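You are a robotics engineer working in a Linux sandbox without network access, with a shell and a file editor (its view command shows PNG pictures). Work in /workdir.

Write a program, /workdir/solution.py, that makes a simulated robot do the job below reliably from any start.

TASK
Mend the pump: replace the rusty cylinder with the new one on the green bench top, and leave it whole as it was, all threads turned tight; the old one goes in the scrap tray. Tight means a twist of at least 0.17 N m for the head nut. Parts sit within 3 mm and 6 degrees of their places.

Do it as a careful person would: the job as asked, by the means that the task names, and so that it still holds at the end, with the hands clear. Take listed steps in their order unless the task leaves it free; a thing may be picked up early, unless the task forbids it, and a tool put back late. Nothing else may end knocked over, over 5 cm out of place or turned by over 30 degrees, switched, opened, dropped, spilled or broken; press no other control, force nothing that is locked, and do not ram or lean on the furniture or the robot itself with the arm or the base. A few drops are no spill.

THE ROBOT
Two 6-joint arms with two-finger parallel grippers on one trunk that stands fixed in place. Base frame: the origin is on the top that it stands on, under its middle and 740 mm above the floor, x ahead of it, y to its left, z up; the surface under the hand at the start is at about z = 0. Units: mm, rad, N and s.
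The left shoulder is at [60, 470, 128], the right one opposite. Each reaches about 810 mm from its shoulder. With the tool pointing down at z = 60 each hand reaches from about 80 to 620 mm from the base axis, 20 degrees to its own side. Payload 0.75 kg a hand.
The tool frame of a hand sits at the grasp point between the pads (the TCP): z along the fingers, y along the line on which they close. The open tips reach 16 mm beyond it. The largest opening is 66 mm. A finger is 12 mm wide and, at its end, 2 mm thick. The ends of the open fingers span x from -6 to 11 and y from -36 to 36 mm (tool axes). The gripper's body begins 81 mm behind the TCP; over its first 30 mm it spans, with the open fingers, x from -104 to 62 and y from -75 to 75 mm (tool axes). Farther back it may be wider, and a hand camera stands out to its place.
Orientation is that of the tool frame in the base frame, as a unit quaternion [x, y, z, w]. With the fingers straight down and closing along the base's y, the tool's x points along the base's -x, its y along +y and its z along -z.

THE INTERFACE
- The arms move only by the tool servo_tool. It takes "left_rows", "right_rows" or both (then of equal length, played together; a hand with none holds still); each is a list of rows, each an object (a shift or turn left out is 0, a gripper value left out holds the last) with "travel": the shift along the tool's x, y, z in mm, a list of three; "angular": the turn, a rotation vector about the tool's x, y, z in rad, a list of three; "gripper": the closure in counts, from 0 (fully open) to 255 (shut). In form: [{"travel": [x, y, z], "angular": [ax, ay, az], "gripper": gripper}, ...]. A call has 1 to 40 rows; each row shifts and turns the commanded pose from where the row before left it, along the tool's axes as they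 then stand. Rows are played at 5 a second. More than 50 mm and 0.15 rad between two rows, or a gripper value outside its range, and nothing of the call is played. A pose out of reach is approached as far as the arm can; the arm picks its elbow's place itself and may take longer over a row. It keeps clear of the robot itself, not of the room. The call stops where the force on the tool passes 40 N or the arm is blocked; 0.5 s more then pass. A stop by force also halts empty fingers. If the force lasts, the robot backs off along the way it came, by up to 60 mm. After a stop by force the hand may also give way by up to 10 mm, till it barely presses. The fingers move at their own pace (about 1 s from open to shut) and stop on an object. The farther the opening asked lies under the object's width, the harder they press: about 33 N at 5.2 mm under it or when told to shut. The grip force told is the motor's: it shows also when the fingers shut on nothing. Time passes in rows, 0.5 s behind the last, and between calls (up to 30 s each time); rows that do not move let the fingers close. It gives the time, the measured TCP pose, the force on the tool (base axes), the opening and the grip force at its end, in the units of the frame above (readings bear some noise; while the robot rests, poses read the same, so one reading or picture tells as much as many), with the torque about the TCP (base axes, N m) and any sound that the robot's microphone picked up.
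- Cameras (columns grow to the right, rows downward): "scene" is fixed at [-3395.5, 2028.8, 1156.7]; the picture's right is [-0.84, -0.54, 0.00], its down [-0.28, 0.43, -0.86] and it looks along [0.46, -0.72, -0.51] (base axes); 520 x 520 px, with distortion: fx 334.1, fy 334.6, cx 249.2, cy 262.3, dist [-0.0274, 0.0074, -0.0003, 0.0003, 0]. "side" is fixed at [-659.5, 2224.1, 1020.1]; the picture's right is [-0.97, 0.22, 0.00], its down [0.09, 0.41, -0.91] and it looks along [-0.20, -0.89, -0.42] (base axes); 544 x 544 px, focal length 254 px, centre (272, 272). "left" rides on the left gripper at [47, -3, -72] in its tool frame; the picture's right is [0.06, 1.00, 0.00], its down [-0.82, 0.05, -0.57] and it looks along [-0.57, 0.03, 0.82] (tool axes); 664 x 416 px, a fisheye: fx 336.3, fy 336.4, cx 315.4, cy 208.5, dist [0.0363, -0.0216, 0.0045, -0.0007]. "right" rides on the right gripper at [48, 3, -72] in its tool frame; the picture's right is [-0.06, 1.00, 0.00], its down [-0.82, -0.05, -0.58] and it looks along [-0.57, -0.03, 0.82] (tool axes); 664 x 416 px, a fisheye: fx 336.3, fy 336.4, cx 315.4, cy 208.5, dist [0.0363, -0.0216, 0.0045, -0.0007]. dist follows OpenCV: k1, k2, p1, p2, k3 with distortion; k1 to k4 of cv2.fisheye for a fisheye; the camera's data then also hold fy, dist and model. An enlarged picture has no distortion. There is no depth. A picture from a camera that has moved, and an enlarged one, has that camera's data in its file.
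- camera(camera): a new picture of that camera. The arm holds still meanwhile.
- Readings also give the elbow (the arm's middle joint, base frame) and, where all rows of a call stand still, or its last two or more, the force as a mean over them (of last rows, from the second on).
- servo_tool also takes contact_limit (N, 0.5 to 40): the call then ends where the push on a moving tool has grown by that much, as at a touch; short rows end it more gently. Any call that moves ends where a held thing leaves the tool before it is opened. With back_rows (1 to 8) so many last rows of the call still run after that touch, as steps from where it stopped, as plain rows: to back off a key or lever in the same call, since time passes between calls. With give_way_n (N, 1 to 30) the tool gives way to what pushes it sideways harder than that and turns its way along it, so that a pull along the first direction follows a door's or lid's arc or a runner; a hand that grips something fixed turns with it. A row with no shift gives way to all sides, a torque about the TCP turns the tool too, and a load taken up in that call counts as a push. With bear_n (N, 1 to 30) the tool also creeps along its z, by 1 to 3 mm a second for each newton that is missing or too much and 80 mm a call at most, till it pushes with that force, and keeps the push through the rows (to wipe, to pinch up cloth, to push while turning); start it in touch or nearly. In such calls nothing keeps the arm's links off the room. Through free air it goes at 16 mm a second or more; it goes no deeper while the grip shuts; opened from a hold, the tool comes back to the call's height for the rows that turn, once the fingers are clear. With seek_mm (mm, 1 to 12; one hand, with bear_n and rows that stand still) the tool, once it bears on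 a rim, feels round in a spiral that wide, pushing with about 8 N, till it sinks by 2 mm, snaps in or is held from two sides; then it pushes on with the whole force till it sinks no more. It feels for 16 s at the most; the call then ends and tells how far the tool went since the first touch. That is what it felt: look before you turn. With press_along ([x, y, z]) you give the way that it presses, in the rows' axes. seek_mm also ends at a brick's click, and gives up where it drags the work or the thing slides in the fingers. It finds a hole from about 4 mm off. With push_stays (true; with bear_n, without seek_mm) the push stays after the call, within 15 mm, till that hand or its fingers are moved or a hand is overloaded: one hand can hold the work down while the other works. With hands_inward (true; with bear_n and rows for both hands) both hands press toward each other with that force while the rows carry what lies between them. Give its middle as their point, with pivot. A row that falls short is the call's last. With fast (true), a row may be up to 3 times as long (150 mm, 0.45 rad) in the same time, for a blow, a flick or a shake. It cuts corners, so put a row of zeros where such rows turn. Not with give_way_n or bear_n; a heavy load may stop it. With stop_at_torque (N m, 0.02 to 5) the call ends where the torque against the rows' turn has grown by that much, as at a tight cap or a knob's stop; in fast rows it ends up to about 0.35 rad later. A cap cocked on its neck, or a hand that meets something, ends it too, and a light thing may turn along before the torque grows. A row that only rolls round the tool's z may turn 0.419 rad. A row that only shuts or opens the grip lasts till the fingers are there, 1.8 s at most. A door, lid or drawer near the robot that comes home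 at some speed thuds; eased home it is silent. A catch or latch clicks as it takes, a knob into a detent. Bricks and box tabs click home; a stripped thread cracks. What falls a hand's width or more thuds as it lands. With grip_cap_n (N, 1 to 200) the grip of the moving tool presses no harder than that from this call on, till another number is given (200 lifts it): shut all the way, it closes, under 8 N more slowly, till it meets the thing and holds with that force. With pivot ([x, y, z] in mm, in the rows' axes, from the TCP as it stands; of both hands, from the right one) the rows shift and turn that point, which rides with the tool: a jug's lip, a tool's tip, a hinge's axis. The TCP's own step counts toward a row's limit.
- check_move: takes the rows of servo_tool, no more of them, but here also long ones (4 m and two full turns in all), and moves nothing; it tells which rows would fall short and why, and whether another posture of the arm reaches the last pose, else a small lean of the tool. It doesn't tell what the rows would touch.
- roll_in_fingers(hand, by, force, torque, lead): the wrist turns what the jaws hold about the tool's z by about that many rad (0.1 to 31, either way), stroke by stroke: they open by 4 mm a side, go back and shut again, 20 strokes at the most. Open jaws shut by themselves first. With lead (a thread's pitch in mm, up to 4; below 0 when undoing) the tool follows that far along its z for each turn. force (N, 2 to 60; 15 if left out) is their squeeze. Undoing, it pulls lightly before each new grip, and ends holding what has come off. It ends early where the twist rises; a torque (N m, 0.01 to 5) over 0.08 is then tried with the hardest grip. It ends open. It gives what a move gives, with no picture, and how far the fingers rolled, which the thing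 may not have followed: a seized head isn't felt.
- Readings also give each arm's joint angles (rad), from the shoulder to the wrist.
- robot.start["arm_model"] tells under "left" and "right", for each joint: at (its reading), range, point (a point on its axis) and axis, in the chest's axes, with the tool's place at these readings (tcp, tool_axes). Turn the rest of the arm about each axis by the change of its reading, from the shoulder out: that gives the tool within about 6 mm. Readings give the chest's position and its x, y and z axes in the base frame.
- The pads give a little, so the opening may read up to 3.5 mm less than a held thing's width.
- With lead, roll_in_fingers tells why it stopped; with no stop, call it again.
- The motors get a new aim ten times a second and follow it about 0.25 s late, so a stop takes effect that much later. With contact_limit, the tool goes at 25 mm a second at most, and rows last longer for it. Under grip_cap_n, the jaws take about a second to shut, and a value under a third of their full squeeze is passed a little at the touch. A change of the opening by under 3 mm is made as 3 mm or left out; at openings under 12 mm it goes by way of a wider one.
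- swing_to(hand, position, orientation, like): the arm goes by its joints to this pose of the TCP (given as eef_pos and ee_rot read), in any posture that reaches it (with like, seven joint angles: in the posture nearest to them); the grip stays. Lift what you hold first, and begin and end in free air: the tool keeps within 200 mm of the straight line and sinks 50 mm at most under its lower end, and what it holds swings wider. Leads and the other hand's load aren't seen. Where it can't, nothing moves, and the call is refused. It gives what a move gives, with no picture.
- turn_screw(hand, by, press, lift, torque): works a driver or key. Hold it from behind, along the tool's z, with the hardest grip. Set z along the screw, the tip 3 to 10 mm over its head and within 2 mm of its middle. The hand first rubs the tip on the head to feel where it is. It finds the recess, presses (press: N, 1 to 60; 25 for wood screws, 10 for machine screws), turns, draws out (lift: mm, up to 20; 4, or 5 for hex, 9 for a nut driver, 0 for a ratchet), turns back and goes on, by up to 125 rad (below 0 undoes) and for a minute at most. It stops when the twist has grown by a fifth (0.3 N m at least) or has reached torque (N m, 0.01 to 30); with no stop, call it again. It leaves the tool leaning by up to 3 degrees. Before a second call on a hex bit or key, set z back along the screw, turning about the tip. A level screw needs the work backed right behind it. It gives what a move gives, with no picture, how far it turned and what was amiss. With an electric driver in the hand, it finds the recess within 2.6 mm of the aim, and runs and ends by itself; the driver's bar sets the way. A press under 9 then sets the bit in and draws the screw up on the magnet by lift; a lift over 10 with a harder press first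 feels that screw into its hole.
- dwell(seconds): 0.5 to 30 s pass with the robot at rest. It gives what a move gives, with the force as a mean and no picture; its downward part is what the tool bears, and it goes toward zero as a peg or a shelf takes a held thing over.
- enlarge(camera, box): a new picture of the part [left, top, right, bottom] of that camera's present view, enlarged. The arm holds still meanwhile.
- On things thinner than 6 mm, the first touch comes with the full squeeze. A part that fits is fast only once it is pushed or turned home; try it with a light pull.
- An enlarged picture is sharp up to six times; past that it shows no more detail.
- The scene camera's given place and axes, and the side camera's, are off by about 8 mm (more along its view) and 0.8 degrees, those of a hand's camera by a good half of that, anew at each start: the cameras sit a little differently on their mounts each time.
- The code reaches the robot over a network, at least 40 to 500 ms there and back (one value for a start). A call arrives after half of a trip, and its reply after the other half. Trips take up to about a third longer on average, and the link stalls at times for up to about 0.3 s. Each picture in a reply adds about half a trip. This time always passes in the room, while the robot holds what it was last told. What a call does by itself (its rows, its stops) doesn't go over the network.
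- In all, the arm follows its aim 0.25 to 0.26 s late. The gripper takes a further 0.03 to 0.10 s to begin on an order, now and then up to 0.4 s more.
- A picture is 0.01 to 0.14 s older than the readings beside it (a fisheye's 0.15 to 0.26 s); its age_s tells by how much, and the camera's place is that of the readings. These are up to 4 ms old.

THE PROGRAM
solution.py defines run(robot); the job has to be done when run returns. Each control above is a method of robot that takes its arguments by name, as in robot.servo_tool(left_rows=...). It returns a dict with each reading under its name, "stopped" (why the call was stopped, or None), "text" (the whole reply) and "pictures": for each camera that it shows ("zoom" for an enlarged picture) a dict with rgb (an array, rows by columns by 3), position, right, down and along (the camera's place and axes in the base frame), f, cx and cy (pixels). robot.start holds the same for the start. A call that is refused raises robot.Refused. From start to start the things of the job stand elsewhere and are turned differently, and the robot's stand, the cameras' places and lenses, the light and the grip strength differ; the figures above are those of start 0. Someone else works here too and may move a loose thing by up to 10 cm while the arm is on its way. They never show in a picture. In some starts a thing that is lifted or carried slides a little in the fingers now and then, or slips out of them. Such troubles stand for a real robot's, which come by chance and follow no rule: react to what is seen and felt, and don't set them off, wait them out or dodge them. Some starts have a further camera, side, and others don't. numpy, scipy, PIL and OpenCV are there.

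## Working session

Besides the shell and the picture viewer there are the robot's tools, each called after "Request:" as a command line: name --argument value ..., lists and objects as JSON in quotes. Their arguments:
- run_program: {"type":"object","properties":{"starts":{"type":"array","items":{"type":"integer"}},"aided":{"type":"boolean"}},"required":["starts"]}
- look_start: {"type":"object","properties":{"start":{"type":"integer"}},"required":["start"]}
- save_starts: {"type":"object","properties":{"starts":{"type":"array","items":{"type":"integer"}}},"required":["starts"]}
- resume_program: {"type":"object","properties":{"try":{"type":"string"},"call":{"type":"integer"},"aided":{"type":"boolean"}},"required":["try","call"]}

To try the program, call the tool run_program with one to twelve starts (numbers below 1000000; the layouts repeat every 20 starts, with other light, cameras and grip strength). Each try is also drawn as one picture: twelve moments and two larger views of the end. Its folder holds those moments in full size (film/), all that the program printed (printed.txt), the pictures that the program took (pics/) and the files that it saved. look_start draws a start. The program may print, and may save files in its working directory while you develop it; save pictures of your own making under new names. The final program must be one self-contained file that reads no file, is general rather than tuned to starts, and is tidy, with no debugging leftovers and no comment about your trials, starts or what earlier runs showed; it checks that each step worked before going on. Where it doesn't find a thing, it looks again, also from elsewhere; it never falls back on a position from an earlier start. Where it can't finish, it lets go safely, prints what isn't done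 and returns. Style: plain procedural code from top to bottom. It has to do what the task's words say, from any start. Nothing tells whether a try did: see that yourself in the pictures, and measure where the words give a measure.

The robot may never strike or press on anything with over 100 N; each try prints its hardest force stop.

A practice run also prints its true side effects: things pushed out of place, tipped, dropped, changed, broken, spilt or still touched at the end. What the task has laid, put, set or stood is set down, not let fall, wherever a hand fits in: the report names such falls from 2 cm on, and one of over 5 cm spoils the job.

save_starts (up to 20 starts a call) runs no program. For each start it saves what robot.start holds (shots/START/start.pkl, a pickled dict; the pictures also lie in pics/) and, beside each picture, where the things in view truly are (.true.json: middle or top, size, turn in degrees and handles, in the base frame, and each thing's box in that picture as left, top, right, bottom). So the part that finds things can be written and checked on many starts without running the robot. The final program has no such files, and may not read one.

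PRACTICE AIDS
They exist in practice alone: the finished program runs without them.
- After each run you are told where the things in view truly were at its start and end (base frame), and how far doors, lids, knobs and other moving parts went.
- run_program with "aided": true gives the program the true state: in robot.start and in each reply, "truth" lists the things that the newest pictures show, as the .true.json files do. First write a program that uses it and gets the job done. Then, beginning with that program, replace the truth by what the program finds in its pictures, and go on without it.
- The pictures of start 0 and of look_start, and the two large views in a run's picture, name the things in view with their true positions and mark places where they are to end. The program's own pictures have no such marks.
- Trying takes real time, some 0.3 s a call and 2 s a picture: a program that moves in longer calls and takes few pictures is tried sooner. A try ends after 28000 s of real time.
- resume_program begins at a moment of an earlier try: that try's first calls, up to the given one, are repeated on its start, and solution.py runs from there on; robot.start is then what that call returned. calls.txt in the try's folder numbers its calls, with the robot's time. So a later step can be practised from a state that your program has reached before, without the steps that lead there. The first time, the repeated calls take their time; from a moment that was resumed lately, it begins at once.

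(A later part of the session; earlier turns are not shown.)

```bash
cd /workdir && wc -l src/*.py && cat src/h_steps.py
```

```text
    86 src/a_geom.py
   252 src/b_shapes.py
   193 src/c_vision.py
   232 src/d_arm.py
   135 src/e_look.py
   227 src/f_survey.py
   189 src/f_tfind.py
   333 src/g_handle.py
   468 src/h_steps.py
   135 src/y_dev.py
  2250 total
# ---------------------------------------------------------------- nuts

STROKE = 3.8
SNUG, TIGHT = 0.08, 0.27


def rolls(angle):
    """Rows that turn the wrist alone, anticlockwise seen from above."""
    count = int(abs(angle) / 0.41) + 1
    return [{"angular": [0, 0, -angle / count]}] * count


def turn_wrist(arm, rows, **options):
    """Play rows that only roll and grip."""
    arm["aim"] = arm["aim"] - np.eye(6)[5] * sum(row["angular"][2] for row in rows if "angular" in row)
    send(arm, rows, **options)


def rolls_to(arm, yaw):
    return rolls(yaw - heading(arm, tool_pose(arm)))


def first_yaw(arm):
    """Where an undoing stroke begins; the strokes keep the hand's bracket away from the trunk."""
    return -STROKE / 2 - 0.37 * arm["side"]


def on_stud(arm, nut, height):
    """A nut's pose so high over its seat, turned so that the camera sees the pump."""
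    return upright(nut["seat"][:3, 3] + (0, 0, height), -arm["side"] * np.pi / 2)


def centre_on(arm, nut):
    """Set the open fingers round a nut, and look that it stands on its stud."""
    target = nut["pose"] @ pinch(nut)
    turn_wrist(arm, rolls_to(arm, heading(arm, target)))
    move(arm, target, pace=5)
    if not spot([look(arm)], arm["scene"], nut, 0.72):
        lose(nut)
        raise Setback("a nut does not stand on its stud")
    truth(LAST[0], nut)  # DEV
    settle(arm, target)


def unscrew(arm, nut):
    """Turn a nut off its stud, and end holding it above."""
    nut["pose"], nut["state"] = upright(nut["pose"][:3, 3], first_yaw(arm)), "fixed"
    close_in(arm, nut, pinch(nut), nut["width"])
    nut["state"], loose = "loose", counts(nut["width"] + 10)
    for strokes in (11, 3, 3):
        for _ in range(strokes):
            turn_wrist(arm, [{"gripper": 255}, *rolls(STROKE), {}, {"gripper": loose}, *rolls(-STROKE)])
        nut["pose"] = on_stud(arm, nut, THREAD)
        centre_on(arm, nut)
        grab(arm, nut, pinch(nut), nut["width"])
        held = tool_pose(arm)
        move(arm, shifted(held, z=5), pace=2, free=False)
        say("  pull", mm(gap(held, tool_pose(arm))), slack(arm))  # DEV
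        if tool_pose(arm)[2, 3] > held[2, 3] + 2.5:
            nut["screwed"] = False
            lift_off(arm)
            return
        let_go(arm)
        move(arm, on_stud(arm, nut, THREAD / 2) @ pinch(nut), pace=5)
        turn_wrist(arm, rolls_to(arm, first_yaw(arm)))
    raise Setback("a nut does not come off")


def start_nut(arm, nut):
    """Set the held nut on its stud and run it down to about a turn above its seat."""
    bring_over(arm, on_stud(arm, nut, STUD_TOP - NUT_Z), 20)
    put_on(arm, on_stud(arm, nut, THREAD), STUD_TOP, 1)
    let_go(arm)
    nut["screwed"], nut["twists"], loose = True, [], counts(nut["width"] + 10)
    for stroke in range(10):
        if stroke % 3 == 0:
            nut["pose"] = on_stud(arm, nut, THREAD - PITCH * (stroke + 0.5) * STROKE / (2 * np.pi))
            centre_on(arm, nut)
        if stroke < 9:
            turn_wrist(arm, [*rolls_to(arm, first_yaw(arm) + STROKE), {"gripper": 255}])
            turn_wrist(arm, [*rolls(-STROKE), {}, {"gripper": loose}], stop_at_torque=0.2)


def twist(arm):
    """The torque with which the work resists a clockwise turn of the wrist."""
    name, reply = arm["name"], arm["reply"]
    return -Rotation.from_quat(reply[name + "_ee_rot"]).as_matrix()[:, 2] @ reply[name + "_ft_torque"]


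def drawn_down(arm, nut):
    """Look from two sides whether a nut is down on the cover."""
    pictures, nut["pose"] = [], on_stud(arm, nut, 0)
    draw_back(arm, 45)
    for yaw in (0.9, 2.2):
        turn_wrist(arm, [*rolls_to(arm, -arm["side"] * yaw), {}, {}])
        pictures.append(look(arm))
    return spot(pictures, arm["scene"], nut) and seated(nut)


def tighten(arm, nut, goal):
    """Turn a nut on in small steps until the twist is so much over that of free running, and look that it is down."""
    twists, rise, snug = nut["twists"], 0, bool(nut["twists"])
    for _ in range(5):
        turn_wrist(arm, rolls_to(arm, first_yaw(arm) + STROKE))
        set_fingers(arm, 0)
        while rise < goal and heading(arm, tool_pose(arm)) > first_yaw(arm):
            turn_wrist(arm, rolls(-0.07 if snug or rise > 0.16 else -0.15 if rise > 0.07 else -0.3))
            twists.append(twist(arm))
            rise = np.mean(twists[-2:]) - min(np.median(twists[:9]), 0.1)
        say("tighten", np.round(twists, 2), arm["opening"])  # DEV
        set_fingers(arm, nut["width"] + 16)
        if rise >= goal:
            break
    if rise < goal or not drawn_down(arm, nut):
        nut["pose"] = on_stud(arm, nut, 0)
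        raise Setback("a nut does not draw down")
    nut["state"] = "fixed"


# ---------------------------------------------------------------- the steps

PIPE_LEAN = 0.25


def fetch(arm, shape):
    """Pick a part up by its usual hold."""
    make_ready(arm, shape)
    if shape.get("screwed"):
        unscrew(arm, shape)
    else:
        pick_up(arm, shape, pinch(shape))


def on_pump(shape):
    return shape["state"] != "riding" and carry(shape["pose"], shape["corners"])[:, 2].max() > CYLINDER_Z + 5


def put_aside(arm, shape):
    if shape.get("screwed"):
        shape["pose"] = on_stud(arm, shape, 0)
    make_ready(arm, shape)
    if on_pump(shape):
        place = first_deliverable(arm, shape, pinch(shape), free_places(arm, shape, pinch(shape)))
        if place is None:
            raise Trouble(f"there is no free place for the {shape['kind']}")
        fetch(arm, shape)
        bring_over(arm, place)
        set_down(arm, place)


def pipe_rests(side, lying):
    """The poses of the pipe with its bar across the nuts of a head."""
    return [shifted(turn @ lying, *((0, side * HEAD_Y, NUT_Z + NUT_H + 5) - (turn @ lying)[:3, 3])) for turn in TWOFOLD]


def park_pipe(near, far):
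    """Pull the pipe out of both ports, or take it from where it has fallen, and hang it on the good head's nuts."""
    pipe, side = far["scene"]["pipe"], far["side"]
    rest = pipe_rests(side, np.eye(4))[0]
    for _ in range(4):
        miss = np.abs(pipe["pose"][:3, 3] - rest[:3, 3])
        if not pipe["tumbled"] and (miss < (20, 10, 4)).all() and abs(pipe["pose"][1, 0]) < 0.3:
            return
        if seated(pipe):
            pipe["pose"] = upright(pipe["pose"][:3, 3], -side * np.pi / 2)
            pick_up(far, pipe, pinch(pipe, PIPE_LEAN))
            move(far, shifted(tool_pose(far), y=side * 50, z=10))
            bring_over(far, rest, 12)
            set_down(far, rest)
        elif not set_right((far, near), pipe, np.eye(3)[2], lambda arm, hold, lying: pipe_rests(side, lying)):
            rearrange(far, pipe)
    raise Setback("the pipe does not come to hang")


def strip_head(near, far):
    """Put the parts above the rusty cylinder on the bench."""
    scene, side = near["scene"], near["side"]
    nuts = [("nut", side, end) for end in (-1, 1)]
    for name in nuts + [(kind, side) for kind in ("cover", "gasket", "valve", "plate")]:
        if on_pump(scene[name]):
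            put_aside(near, scene[name])


def scrap_cylinder(near, far):
    """Take the rusty cylinder off its piston and stand it in the tray."""
    old, tray = near["scene"]["cylinder", near["side"]], near["scene"]["tray"]
    if (np.abs(carry(inv(tray["pose"]), middle_of(old))) < (35, 25, 36)).all():
        return
    make_ready(near, old)
    poses = upright((*tray["pose"][:2, 3], 4)) @ ROUND
    rooms = room_for(near, hand_balls(66), poses @ pinch(old), old)
    order = np.argsort([abs(heading(near, pose)) - room for pose, room in zip(poses, rooms.clip(max=20))])
    place = first_deliverable(near, old, pinch(old), list(poses[order]))
    if place is None:
        raise Trouble("the tray is out of reach")
    fetch(near, old)
    bring_over(near, place, 90)
    confirm(near, tray)
    set_down(near, upright((*tray["pose"][:2, 3], 4), yaw_of(place)))


def cylinder_way(arm, seat):
    """A cylinder comes down beside the studs and passes between them, with the fingers above their tops."""
    beside = shifted(seat, y=arm["side"] * 75)
    return [shifted(beside, z=STUD_TOP + 20 - CYLINDER_Z), shifted(beside, z=68), shifted(seat, z=68)]


def plan_cylinder(arms, new):
    """Choose the hand, its lean and its yaws with which the new cylinder gets from the bench onto the piston."""
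    options = []
    for arm in () if new["tumbled"] else arms:
        for lean in (0, 0.2, 0.35, 0.5, 0.6):
            hold = pinch(new, lean)
            seat = upright(new["seat"][:3, 3], -arm["side"] * 0.6 * (lean > 0))
            way = [pose @ hold for pose in (*cylinder_way(arm, seat), seat)]
            if any(joints_for(arm, pose, arm["joints"]) is None for pose in way):
                continue
            poses = upright(new["pose"][:3, 3]) @ ROUND
            rooms = room_for(arm, hand_balls(66), poses @ hold, new)
            for index in np.argsort([5 * abs(heading(arm, pose) + arm["side"]) for pose in poses] - rooms.clip(max=35)):
                start = shifted(poses[index] @ hold, z=30)
                if rooms[index] > 0 and joints_for(arm, start, arm["joints"]) is not None and reachable(arm, [
                        *approach(arm, {**new, "pose": poses[index]}, hold),
                        *route(arm, start, way[0], balls_with(new, inv(hold), 66), new), *way[1:]]):
                    merit = min(rooms[index], 20) - 30 * lean + 5 * (arm is arms[0])
                    options.append((merit, arm, hold, poses[index], seat))
                    say("  option", arm["name"], lean, round(rooms[index]), round(np.degrees(yaw_of(poses[index]))))  # DEV
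                    break
    return max(options, key=lambda option: option[0])[1:] if options else None


def fit_cylinder(near, far):
    """Bring the new cylinder onto the piston."""
    new = near["scene"]["new"]
    if seated(new):
        return
    uncover(near, new)
    plan = plan_cylinder((near, far), new)
    if plan is None:
        rearrange(near, new)
        raise Setback("the new cylinder had to be stood elsewhere")
    arm, hold, new["pose"], seat = plan
    pick_up(arm, new, hold)
    first, *way = cylinder_way(arm, seat)
    bring_over(arm, first, 0)
    for pose in way:
        check_grip(arm)
        move(arm, with_load(arm, pose), pace=12)
    put_on(arm, seat, PISTON_TOP - 1)
    leave_seated(arm)
    move(arm, shifted(tool_pose(arm), y=arm["side"] * 50, z=60))


def build_head(near, far):
    """Put the valve plate, the valve, the gasket and the cover back; the last two then serve as landmarks."""
    entries = {"plate": STUD_TOP - 1, "valve": PLATE_Z + 4, "gasket": STUD_TOP - 1, "cover": STUD_TOP - 5}
    for kind, entry in entries.items():
        shape = near["scene"][kind, near["side"]]
        if shape["state"] != "riding" and not seated(shape):
            fetch(near, shape)
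            bring_over(near, upright((*shape["seat"][:2, 3], entry)), 20)
            put_on(near, shape["seat"], entry)
            leave_seated(near)
        if kind in ("cover", "gasket") and shape["state"] == "loose":
            within_play = norm((shape["pose"] - shape["seat"])[:2, 3]) < 1.5
            shape.update(state="fixed", pose=shape["pose" if within_play else "seat"])


def fit_nuts(near, far):
    """Bring both nuts down on the cover before either is made tight."""
    for end, goal in ((-1, SNUG), (1, TIGHT), (-1, TIGHT)):
        nut = near["scene"]["nut", near["side"], end]
        reached = nut.get("reached", 0)
        if reached < goal:
            nut["reached"] = 0
            if reached:
                close_in(near, nut, pinch(nut), nut["width"])
            else:
                fetch(near, nut)
                start_nut(near, nut)
            tighten(near, nut, goal)
            nut["reached"] = goal


def watch_pipe(arm):
    """Two pictures of the ports from either side of the pump."""
    side, pictures = arm["side"], []
    views = [hand_at((-90, side * 200, 300), -side * 1.15, 0.55), hand_at((110, side * 200, 300), -side * 2.1, 0.5)]
    for view in sorted(views, key=lambda view: norm(gap(tool_pose(arm), view)[:3])):
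        if norm(gap(tool_pose(arm), view)[:3]) > 20:
            move(arm, *between(arm, tool_pose(arm), view), pace=45)
        pictures.append(look(arm))
    return pictures


def fit_pipe(near, far):
    """One hand brings the pipe over the ports while the other watches its legs."""
    scene, side = far["scene"], far["side"]
    pipe = scene["pipe"]
    ports = np.array([scene["gasket", end]["pose"][:2, 3] for end in (side, -side)])
    seat = upright((*ports.mean(0), PIPE_Z), np.arctan2(*(ports[1] - ports[0])[::-1]))
    if seated(pipe):
        return
    park_pipe(near, far)
    pipe["pose"] = max(pipe["pose"] @ TWOFOLD, key=lambda pose: pose[0, 0])
    pick_up(far, pipe, pinch(pipe, PIPE_LEAN))
    high = shifted(seat, z=STUD_TOP + 22 + LEG - PIPE_Z)
    bring_over(far, shifted(high, y=side * 50), 0)
    move(far, with_load(far, high))
    put_on(far, seat, PORT_TOP + LEG, 12, lambda: watch_pipe(near))
    let_go(far)
    draw_back(far)
    pipe["pose"] = seat
    if not (spot(watch_pipe(near), scene, pipe) and seated(pipe)):
        lose(pipe)
        raise Setback("the pipe does not sit right")


# ---------------------------------------------------------------- the job

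def withdraw(arm):
    """Take a hand out of whatever it was at."""
    tool = tool_pose(arm)
    if tool[2, 3] < 280 and min(room_for(arm, balls_of(arm), [tool]), headroom(balls_of(arm), tool)) < 20:
        if arm["load"]:
            lift_off(arm)
        else:
            set_fingers(arm, min(arm["opening"] + 14, 66))
            follow(arm, joint_path(arm, [retreat(arm, tool, 50)], 12) or [arm["joints"]] * 2)
    stand_by(arm)


def lay_down(arm):
    """Put down what a hand holds, as level as it can be without a new grip."""
    load, hold = arm["load"], inv(arm["grip"])
    check_grip(arm)
    if load["kind"] == "pipe" and not load["tumbled"]:
        places = pipe_rests(-rusty_side(arm["scene"]), np.eye(4))
    else:
        places = free_places(arm, load, hold, hand_at((0, 0, 0)) @ arm["grip"] if load["tumbled"] else np.eye(4))
    place = first_deliverable(arm, load, hold, places)
    if place is None:
        raise Trouble(f"there is no free place for the {load['kind']}")
    bring_over(arm, place)
    set_down(arm, place)


def find_again(arms, shape):
    """Search for a lost thing; a gasket or a valve may be hidden by the part that fell with it."""
    scene, point = arms[0]["scene"], middle_of(shape)
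    mate = scene.get(({"gasket": "cover", "valve": "plate"}.get(shape["kind"]), arms[0]["side"]))
    if shape["kind"] == "valve":
        with_mate = in_pocket(look_around(arms, middle_of(shape, mate["pose"]), (230, 300), 3), scene, shape, mate)
    else:
        with_mate = shape["kind"] == "gasket" and seated(mate)
    if with_mate:
        shape.update(pose=mate["pose"], state="loose", tumbled=mate["tumbled"])
    elif not hunt(arms, shape, point):
        covered = mate and (shape["kind"] == "gasket" or mate["tumbled"])
        if covered:
            point = middle_of(mate)
            rearrange(arms[0], mate)
        if not (covered and hunt(arms, shape, point)):
            hunt_everywhere(arms, shape)
    together = mate and norm(middle_of(shape) - middle_of(shape, mate["pose"])) < 2
    if together and not (shape["tumbled"] or mate["tumbled"]):
        stack(*((shape, mate) if shape["kind"] == "gasket" else (mate, shape)))
    if shape["kind"] == "nut":
        shape["screwed"] = on_pump(shape) and not shape["tumbled"] and norm((shape["pose"] - shape["seat"])[:2, 3]) < 4


def recover(arms):
    """Get both hands clear, put what they hold where nothing lost may lie, and find all that is lost."""
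    things = sorted(arms[0]["scene"].values(), key=lambda shape: shape["kind"] in ("gasket", "valve"))
    for arm in arms:
        withdraw(arm)
    for arm in arms:
        if arm["load"]:
            for shape in things:
                if shape["state"] == "lost":
                    hunt(arms, shape, middle_of(shape))
            stand_by(arm["other"])
            lay_down(arm)
    for shape in things:
        if shape["state"] == "lost":
            find_again(arms, shape)
    for arm in arms:
        stand_by(arm)


def persist(step, arms):
    """Do a step, and after each setback take it up again from how things then are.

    The step is given the arm near the rusty head and then the far one.
    """
    arms = sorted(arms, key=lambda arm: arm["side"] != rusty_side(arm["scene"]))
    for attempt in range(10):
        try:
            if attempt:
                recover(arms)
            return step(*arms)
        except Setback as setback:
            print(f"Setback: {setback}.")
            say("SETBACK", step.__name__, setback)  # DEV
            checkpoint(f"call{DEV['calls']}", arms)  # DEV
    raise Trouble("there were too many setbacks")


def take_stock(*arms):
    """Find the pump, its rusty head, the tray and the new cylinder."""
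    scene, views = arms[0]["scene"], []
    for arm in arms:
        stand_by(arm)
    for arm in arms:
        views.append(survey(arm))
        map_bench(arm, views[-1], [scene["body"]])
    set_origin(arms[0])  # DEV
    old = scene["cylinder", max((-1, 1), key=lambda side: rustiness(scene, views[0] + views[1], side))]
    old["warm"] = True
    for name, shape in (("tray", tray_shape(np.eye(4))), ("new", {**cylinder_shape(old["seat"]), "mirrors": True})):
        scene[name], shape["state"] = shape, "lost"
        if not any(see_standing(scene, pictures, shape) for pictures in (views[0] + views[1], *views)):
            hunt_everywhere(arms, shape)
        map_bench(arms[0], [], [shape])


def new_arms(robot):
    scene = whole_pump()
    bench = {"bare": np.zeros(CELLS.shape[:2], bool), "free": np.zeros(CELLS.shape[:2]), "wall": np.inf}
    arms = [new_arm(robot, name, scene, bench) for name in ("left", "right")]
    arms[0]["other"], arms[1]["other"] = arms[::-1]
    DEV["arms"] = arms  # DEV
    return arms


def clear_hand(arm):
    """Take a hand away from the work; what it still holds goes to a free place, or else down until it touches."""
    for attempt in range(3):
        try:
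            withdraw(arm)
            if arm["load"] and attempt == 0:
                lay_down(arm)
            elif arm["load"]:
                rows = rows_through(arm, joint_path(arm, [shifted(tool_pose(arm), z=-300)], 10) or [])
                note_readings(arm, arm["robot"].servo_tool(**{arm["name"] + "_rows": rows[:40]}, contact_limit=12))
                arm["aim"] = arm["joints"]
                let_go(arm)
            return withdraw(arm)
        except Exception as error:
            print(f"The {arm['name']} hand is not yet clear: {error}.")


def run(robot):
    arms = new_arms(robot)
    steps = [take_stock, park_pipe, strip_head, scrap_cylinder, fit_cylinder, build_head, fit_nuts, fit_pipe]
    try:
        while steps:
            persist(steps[0], arms)
            checkpoint(steps[0].__name__, arms)  # DEV
            del steps[0]
        print("The pump is mended.")
    except Exception as error:
        say(traceback.format_exc())  # DEV
        print(f"Stopped: {error}. Not done: " + ", ".join(step.__name__.replace("_", " ") for step in steps) + ".")
    for arm in arms:
        clear_hand(arm)
```

```bash
cd /workdir && cat src/g_handle.py
```

```text
# ---------------------------------------------------------------- handling parts

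PAD_X = 3.5


def pinch(shape, lean=0):
    """The tool's usual pose on a part, in the part's axes; a nut lies on the axis of the wrist."""
    return hand_at((0, 0, shape["pinch"]), 0, lean) @ pose_of((0 if shape["kind"] == "nut" else -PAD_X, 0, -TIP))


def ajar(width):
    return min(width + 14, 66)


def backed(tool, distance):
    return tool @ pose_of((0, 0, -distance))


def retreat(arm, tool, distance):
    """A pose backed along the tool, but raised instead as far as that would lead into the wall or the unknown."""
    poses = np.array([shifted(backed(tool, distance - rise), z=rise) for rise in np.linspace(0, distance, 9)])
    balls = balls_of(arm)
    free = (free_at(arm, carry(poses, balls[:, :3])) - balls[:, 3]).min(1)
    return [*poses[free > min(free[-1], 0)], poses[-1]][0]


def with_load(arm, pose):
    return pose @ inv(arm["grip"])


def unsettle(arm):
    arm["aim doubt"] = np.maximum(arm["aim doubt"], 0.008)


def approach(arm, shape, hold):
    """The way from where the hand is to a hold on a part."""
    tool = shape["pose"] @ hold
    return [*route(arm, tool_pose(arm), retreat(arm, tool, 80), hand_balls(66)), tool]


def close_in(arm, shape, hold, width):
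    """Bring the open fingers round a part, looking on the way whether it is still there."""
    stand_by(arm["other"])
    for distance, pace in ((80, 35), (28, 14)):
        travel(arm, retreat(arm, shape["pose"] @ hold, distance), pace, ajar(width))
        look(arm) if shape["state"] == "fixed" else confirm(arm, shape)
    target = shape["pose"] @ hold
    move(arm, backed(target, 24), backed(target, 4), pace=8)
    settle(arm, backed(target, 4))
    move(arm, target, pace=3, free=target[2, 3] > 50)
    say("close in", shape["kind"], mm(gap(target, tool_pose(arm))))  # DEV


def grab(arm, shape, hold, width):
    """Shut the fingers on a part, and see that they stop at its width."""
    set_fingers(arm, 0)
    say("grab", shape["kind"], arm["opening"])  # DEV
    if abs(arm["opening"] - width) > (1.3 if shape["kind"] == "gasket" else 2.8):
        set_fingers(arm, ajar(width))
        lose(shape)
        raise Setback(f"the {shape['kind']} is not gripped")
    grip = inv(tool_pose(arm)) @ shape["pose"]
    grip[1, 3] -= (grip @ hold @ (PAD_X, 0, TIP, 1))[1]
    arm["load"], arm["grip"], arm["held at"], shape["state"] = shape, grip, arm["opening"], "held"
    unsettle(arm)


def lift_off(arm):
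    """Raise the held part straight up until it is clear of the studs or the bench."""
    tool, bottom = tool_pose(arm), lowest(arm["load"], tool_pose(arm) @ arm["grip"])
    move(arm, shifted(tool, z=6), pace=2.5)
    if bottom > CYLINDER_Z - 10:
        move(arm, shifted(tool, z=max(STUD_TOP + 12 - bottom, 12)), pace=6)
    else:
        move(arm, retreat(arm, shifted(tool, z=6), 24 + 100 * (1 + tool[2, 2])), pace=6)
    check_grip(arm)


def pick_up(arm, shape, hold, width=None):
    close_in(arm, shape, hold, width or shape["width"])
    grab(arm, shape, hold, width or shape["width"])
    lift_off(arm)


def press_to(arm, pose, beyond, pace=2.5):
    """Lower the load to a pose and aim a little beyond; gives by how much it stays short."""
    target = with_load(arm, pose)
    move(arm, shifted(target, z=-beyond), pace=pace, free=False)
    say("   press", mm(gap(target, tool_pose(arm))), slack(arm))  # DEV
    return (tool_pose(arm) @ arm["grip"])[2, 3] - pose[2, 3]


def tips_clear(arm, pose):
    """A pose for the load, raised by as much as the fingers would reach below the load."""
    tips = headroom(hand_balls(arm["opening"]), with_load(arm, pose))
    return shifted(pose, z=max(lowest(arm["load"], pose) - tips, 0))


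def let_go(arm):
    """Stop pressing and open the fingers."""
    move(arm, tool_pose(arm), free=False)
    load, arm["load"] = arm["load"], None
    load["pose"], load["state"] = tool_pose(arm) @ arm["grip"], "loose"
    set_fingers(arm, arm["opening"] + 16)
    unsettle(arm)


def draw_back(arm, distance=70):
    move(arm, backed(tool_pose(arm), 30), backed(tool_pose(arm), distance), pace=12)


def free_places(arm, shape, hold, lying=np.eye(4), user=None):
    """Poses on the bench for a part that is to lie so, the best first: near, with room, and in the user's reach."""
    lying = shifted(lying, *-middle_of(shape, lying)[:2], -lowest(shape, lying))
    radius = norm(carry(lying, shape["corners"])[:, :2], axis=1).max()
    places = arm["bench"]["places"]
    distance, room = from_shoulder(user or arm, places), room_at(arm, places + (0, 0, 5)) - radius
    forearm = places - outwards(user or arm, places) * np.linspace(0.15, 1 - 170 / distance, 10)[..., None]
    good = (np.abs(distance - 390) < 170) & (room > 6) & (free_at(arm, forearm).min(0) > 30)
    places, room, distance = places[good], room[good], distance[good]
    start = shape["pose"] @ hold
    below = np.min([gap_to(other, np.linspace(start[:3, 3] * (1, 1, 0), places, 6) + (0, 0, 3)).min(0)
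                    for other in present(arm["scene"], shape, arm["scene"]["body"])], 0)
    costs = norm((places - start[:3, 3])[:, :2], axis=1) + 0.7 * (radius + 15 - below).clip(0)
    costs += (arm["bench"]["edge"] + 170 - places[:, 0]).clip(0) + 2 * (distance - 480).clip(0)
    for other in arm["scene"].values():
        if other["state"] == "lost" and "trail" in other:
            costs += 4 * (radius + 100 - norm(places[:, None] - other["trail"], axis=2).min(1)).clip(0)
    options = []
    for turn in ROUND[::2]:
        poses = np.tile(turn @ lying, (len(places), 1, 1))
        poses[:, :3, 3] += places
        spare = spare_reach(arm, shifted(poses @ hold, z=50))
        least = np.min([room, spare, room_for(arm, hand_balls(66), poses @ hold, shape)], 0)
        swing = abs(heading(arm, poses[0] @ hold) - heading(arm, start)) if len(poses) else 0
        options += zip((costs + 0.4 * (35 - least).clip(0) ** 2 + 15 * swing)[least > 6], poses[least > 6])
    return [pose for _, pose in sorted(options, key=lambda option: option[0])]


def deliverable(arm, shape, hold, pose):
    """Whether the hand can carry a part from where it is to a pose."""
    start, end = backed(shape["pose"] @ hold, 30), pose @ hold
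    if joints_for(arm, end, arm["zero"]) is None or room_for(arm, hand_balls(66), [backed(end, 70)], shape) < 0:
        return False
    way = route(arm, start, shifted(end, z=35), balls_with(shape, inv(hold), 66), shape)
    return reachable(arm, [*route(arm, tool_pose(arm), start, hand_balls(66)), *way, end, backed(end, 70), end])


def first_deliverable(arm, shape, hold, poses):
    thinned = poses[:12] + poses[12:120:3] + poses[120::30]
    return next((pose for pose in thinned if deliverable(arm, shape, hold, pose)), None)


def set_down(arm, pose):
    """Lower the held part from above a pose until it rests there, and leave it."""
    load = arm["load"]
    check_grip(arm)
    release = tips_clear(arm, pose)
    move(arm, with_load(arm, shifted(release, z=7)), pace=6)
    for depth in (2, 5, 8, 12):
        if press_to(arm, release, depth) + depth > 1.5:
            break
    let_go(arm)
    load["pose"] = shifted(load["pose"], z=pose[2, 3] - release[2, 3])
    draw_back(arm)
    if load["tumbled"]:
        come_to_rest(load, np.pi if load["kind"] == "pipe" and lowest(load) > CYLINDER_Z else 0.3)
    confirm(arm, load)


def bring_over(arm, pose, height=35):
    travel(arm, with_load(arm, shifted(pose, z=height)), pace=25)


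def put_on(arm, seat, entry, beyond=3, watch=None):
    """Lower the held part onto its seat; its origin is at the height entry when it meets what guides it.

    It passes the threads of the studs in short steps, and where it catches it is lifted and aimed a little aside.
    """
    load = arm["load"]
    for x, y in ((0, 0), (0, 0), (0.8, 0), (0, 0.8), (-0.8, 0), (0, -0.8)):
        above = shifted(seat, x, y, entry - seat[2, 3])
        for height in (20, 5):
            move(arm, with_load(arm, shifted(above, z=height)), pace=6)
            check_grip(arm, watch and watch())
        settle(arm, with_load(arm, shifted(above, z=4)), 0.4)
        say("  above", mm(gap(with_load(arm, shifted(above, z=4)), tool_pose(arm))))  # DEV
        press_to(arm, shifted(above, z=-4), 1, pace=1.5)
        check_grip(arm, watch and watch())
        entered = load["pose"][2, 3] < entry - 1.5 and tilt_of(load["pose"]) < 0.04
        depths = (10, 16) if load["kind"] in ("plate", "gasket", "cover") else ()
        if entered and all(press_to(arm, shifted(above, z=-depth), 1) < 3.5 for depth in depths):
            home = tips_clear(arm, shifted(seat, x, y))
            if any(press_to(arm, home, push, pace=3) < 2.5 for push in (beyond, beyond + 5)):
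                return
        move(arm, shifted(tool_pose(arm), z=max(entry + 8 - (tool_pose(arm) @ arm["grip"])[2, 3], 5)), pace=5)
    raise Setback(f"the {load['kind']} does not go on")


def leave_seated(arm):
    """Let go of a part on its seat, and look that it stays there."""
    load = arm["load"]
    let_go(arm)
    draw_back(arm)
    load["pose"] = upright(load["seat"][:3, 3], yaw_of(load["pose"]))
    confirm(arm, load)
    truth(LAST[0], load)  # DEV
    if not seated(load):
        raise Setback(f"the {load['kind']} does not sit right")


def face(arm, shape):
    """Of an upright part's like poses take one in which the hand gets at it; gives whether there is one."""
    poses, hold, balls = shape["pose"] @ shape["twins"], pinch(shape), hand_balls(ajar(shape["width"]))
    rooms = np.min([room_for(arm, balls, backed(poses @ hold, distance), shape) for distance in (0, 25, 50)], 0)
    for index in np.argsort(-4 * shape["twins"][:, 0, 0] - rooms.clip(max=12)):
        if not shape["tumbled"] and rooms[index] > 2:
            if reachable(arm, approach(arm, {**shape, "pose": poses[index]}, hold)):
                shape["pose"] = poses[index]
                return True
    return False


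# ---------------------------------------------------------------- parts that lie badly

LEANS = span(np.pi, np.pi / 24)[1:]


def holds_on(arm, shape):
    """The holds on a part that leave the hand room, in its axes: tool poses, widths, and what speaks against each."""
    spins = shape["twins"]
    if shape["kind"] == "pipe":
        spins = np.array([pose_of(turn=(spin, 0, 0)) @ turn for spin in LEANS[::2] for turn in TWOFOLD])
    lines = [(spin, shape["width"], 0) for spin in spins]
    if "thickness" in shape:
        lines += [(pose_of(turn=(side * np.pi / 2, 0, 0)), shape["thickness"], 10) for side in (-1, 1)]
    if "ends" in shape:
        at, width = shape["ends"]
        lines += [(turn @ upright((at, 0, 0), side * np.pi / 2), width, 8) for turn in TWOFOLD for side in (-1, 1)]
    steps = grid(span(shape["corners"][:, 0].max() // 40 * 30, 30), 0, (-1, 2, 5, 8, 12), 0, LEANS, 0)
    ways = np.array([hand_at((x, 0, 0), 0, lean) @ pose_of((-PAD_X, 0, depth - TIP))
                     for x, _, depth, _, lean, _ in steps])
    alone, found = {**shape, "pose": np.eye(4)}, []
    for turn, width, dislike in lines:
        holds, balls = shifted(turn @ ways, z=shape["middle"]), hand_balls(ajar(width))
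        tools = shape["pose"] @ holds
        good = (tools[:, 2, 2] < -0.45) & (np.abs(tools[:, 2, 1]) < 0.72) & (headroom(balls, tools) > -1)
        good[good] = gap_to(alone, carry(holds[good], hand_balls(width + 5)[:, :3])).min(1, initial=9) > 0
        if good.any():
            tools = tools[good]
            room = np.min([room_for(arm, balls, backed(tools, distance), shape) for distance in (0, 25, 50)], 0)
            costs = dislike + 0.2 * np.abs(steps[good, 0]) - 0.8 * steps[good, 2] - room.clip(max=12)
            costs += 15 * np.abs(tools[:, 2, 1]) + 20 * (1 + tools[:, 2, 2])
            found += [(hold, width, cost) for hold, cost in zip(holds[good][room > 1], costs[room > 1])]
    return found


def set_right(arms, shape, up, places):
    """Take a part however it lies and set it down, with its axis up as near to plumb as a hand can turn it.

    The function places gives the poses to choose from for an arm, a hold and a way to lie. Gives whether it was done.
    """
    found = holds_on(arms[0], shape)
    if not found:
        return False
    for arm in arms:
        stand_by(arm)
    holds, widths, costs = map(np.array, zip(*found))
    tools = np.array([pose_of(turn=(roll, 0, 0)) @ hand_at((0, 0, 0), 0, lean)
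                      for roll in (0, -0.75, 0.75) for lean in LEANS[(LEANS > -0.8) & (LEANS < 1.6)]])
    lying = tools @ inv(holds)[:, None]
    plumb = lying[..., 2, :3] @ up
    either = "reversible" in shape or not up[2]
    room = np.array([headroom(hand_balls(ajar(width)), tools) - lowest(shape, poses)
                     for width, poses in zip(widths, lying)])
    costs = costs[:, None] + 70 * np.arccos((np.abs(plumb) if either else plumb).clip(-1, 1))
    costs += 40 * np.abs(tools[:, 2, 1]) + 20 * (1 + tools[:, 2, 2]) - room.clip(max=4) + DICE.uniform(0, 3, room.shape)
    gets_at, failed = {}, np.zeros((2, *room.shape))
    for hold, tool in np.argwhere(room > -0.5)[np.argsort(costs[room > -0.5])]:
        for index, arm in enumerate(arms):
            if failed[index, :, tool].sum() > 1 or failed[index, hold].sum() > 3 or failed.sum() > 40 or arm["load"]:
                continue
            if (index, hold) not in gets_at:
                gets_at[index, hold] = (joints_for(arm, shape["pose"] @ holds[hold], arm["zero"]) is not None
                                        and reachable(arm, approach(arm, shape, holds[hold])))
            if gets_at[index, hold]:
                place = first_deliverable(arm, shape, holds[hold], places(arm, holds[hold], lying[hold, tool]))
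                failed[index, hold, tool] = 1
                if place is not None:
                    say("set right", shape["kind"], arm["name"], "width", widths[hold], "pick", np.degrees(tilt_of(shape["pose"] @ holds[hold])).round() - 180, "set", np.degrees(tilt_of(tools[tool])).round() - 180, "tilt", np.degrees(tilt_of(shape["pose"])).round(), "to", np.degrees(tilt_of(place)).round(), place[:3, 3].round(), "fails", failed.sum() - 1)  # DEV
                    pick_up(arm, shape, holds[hold], widths[hold])
                    if shape["tumbled"] and place[2, 3] < CYLINDER_Z:
                        place = place @ holds[hold] @ arm["grip"]
                        place = shifted(place, z=-lowest(shape, place))
                    bring_over(arm, place)
                    set_down(arm, place)
                    stand_by(arm)
                    return True
    return False


def rearrange(user, shape):
    """Let either hand bring a part to a free place on the bench, and as near to upright as it can, for the user."""
    up = np.eye(3)[1 if shape["kind"] == "pipe" else 2]
    for next_user in (user, None) if shape["tumbled"] else (user,):
        if set_right((user, user["other"]), shape, up,
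                     lambda arm, hold, lying: free_places(arm, shape, hold, lying, next_user)):
            return
    lose(shape)
    raise Setback(f"the {shape['kind']} lies where no hand gets at it")


def uncover(arm, shape):
    """Put aside what has fallen on a part."""
    for other in present(arm["scene"], shape):
        points = outline({**other, "tumbled": True}, np.array([0, 0, 1e4]))[:, :3]
        under = min(gap_to(shape, points - (0, 0, depth)).min() for depth in (0, 2, 4)) < -1
        if under and "width" in other and other["state"] == "loose" and middle_of(other)[2] > middle_of(shape)[2] + 2:
            rearrange(arm, other)


def make_ready(arm, shape):
    """See that a hand can take a part by its usual hold."""
    for _ in range(4):
        if shape["state"] == "fixed" or shape.get("screwed"):
            return
        uncover(arm, shape)
        if face(arm, shape):
            return
        rearrange(arm, shape)
    raise Setback(f"the {shape['kind']} does not come to lie right")
```

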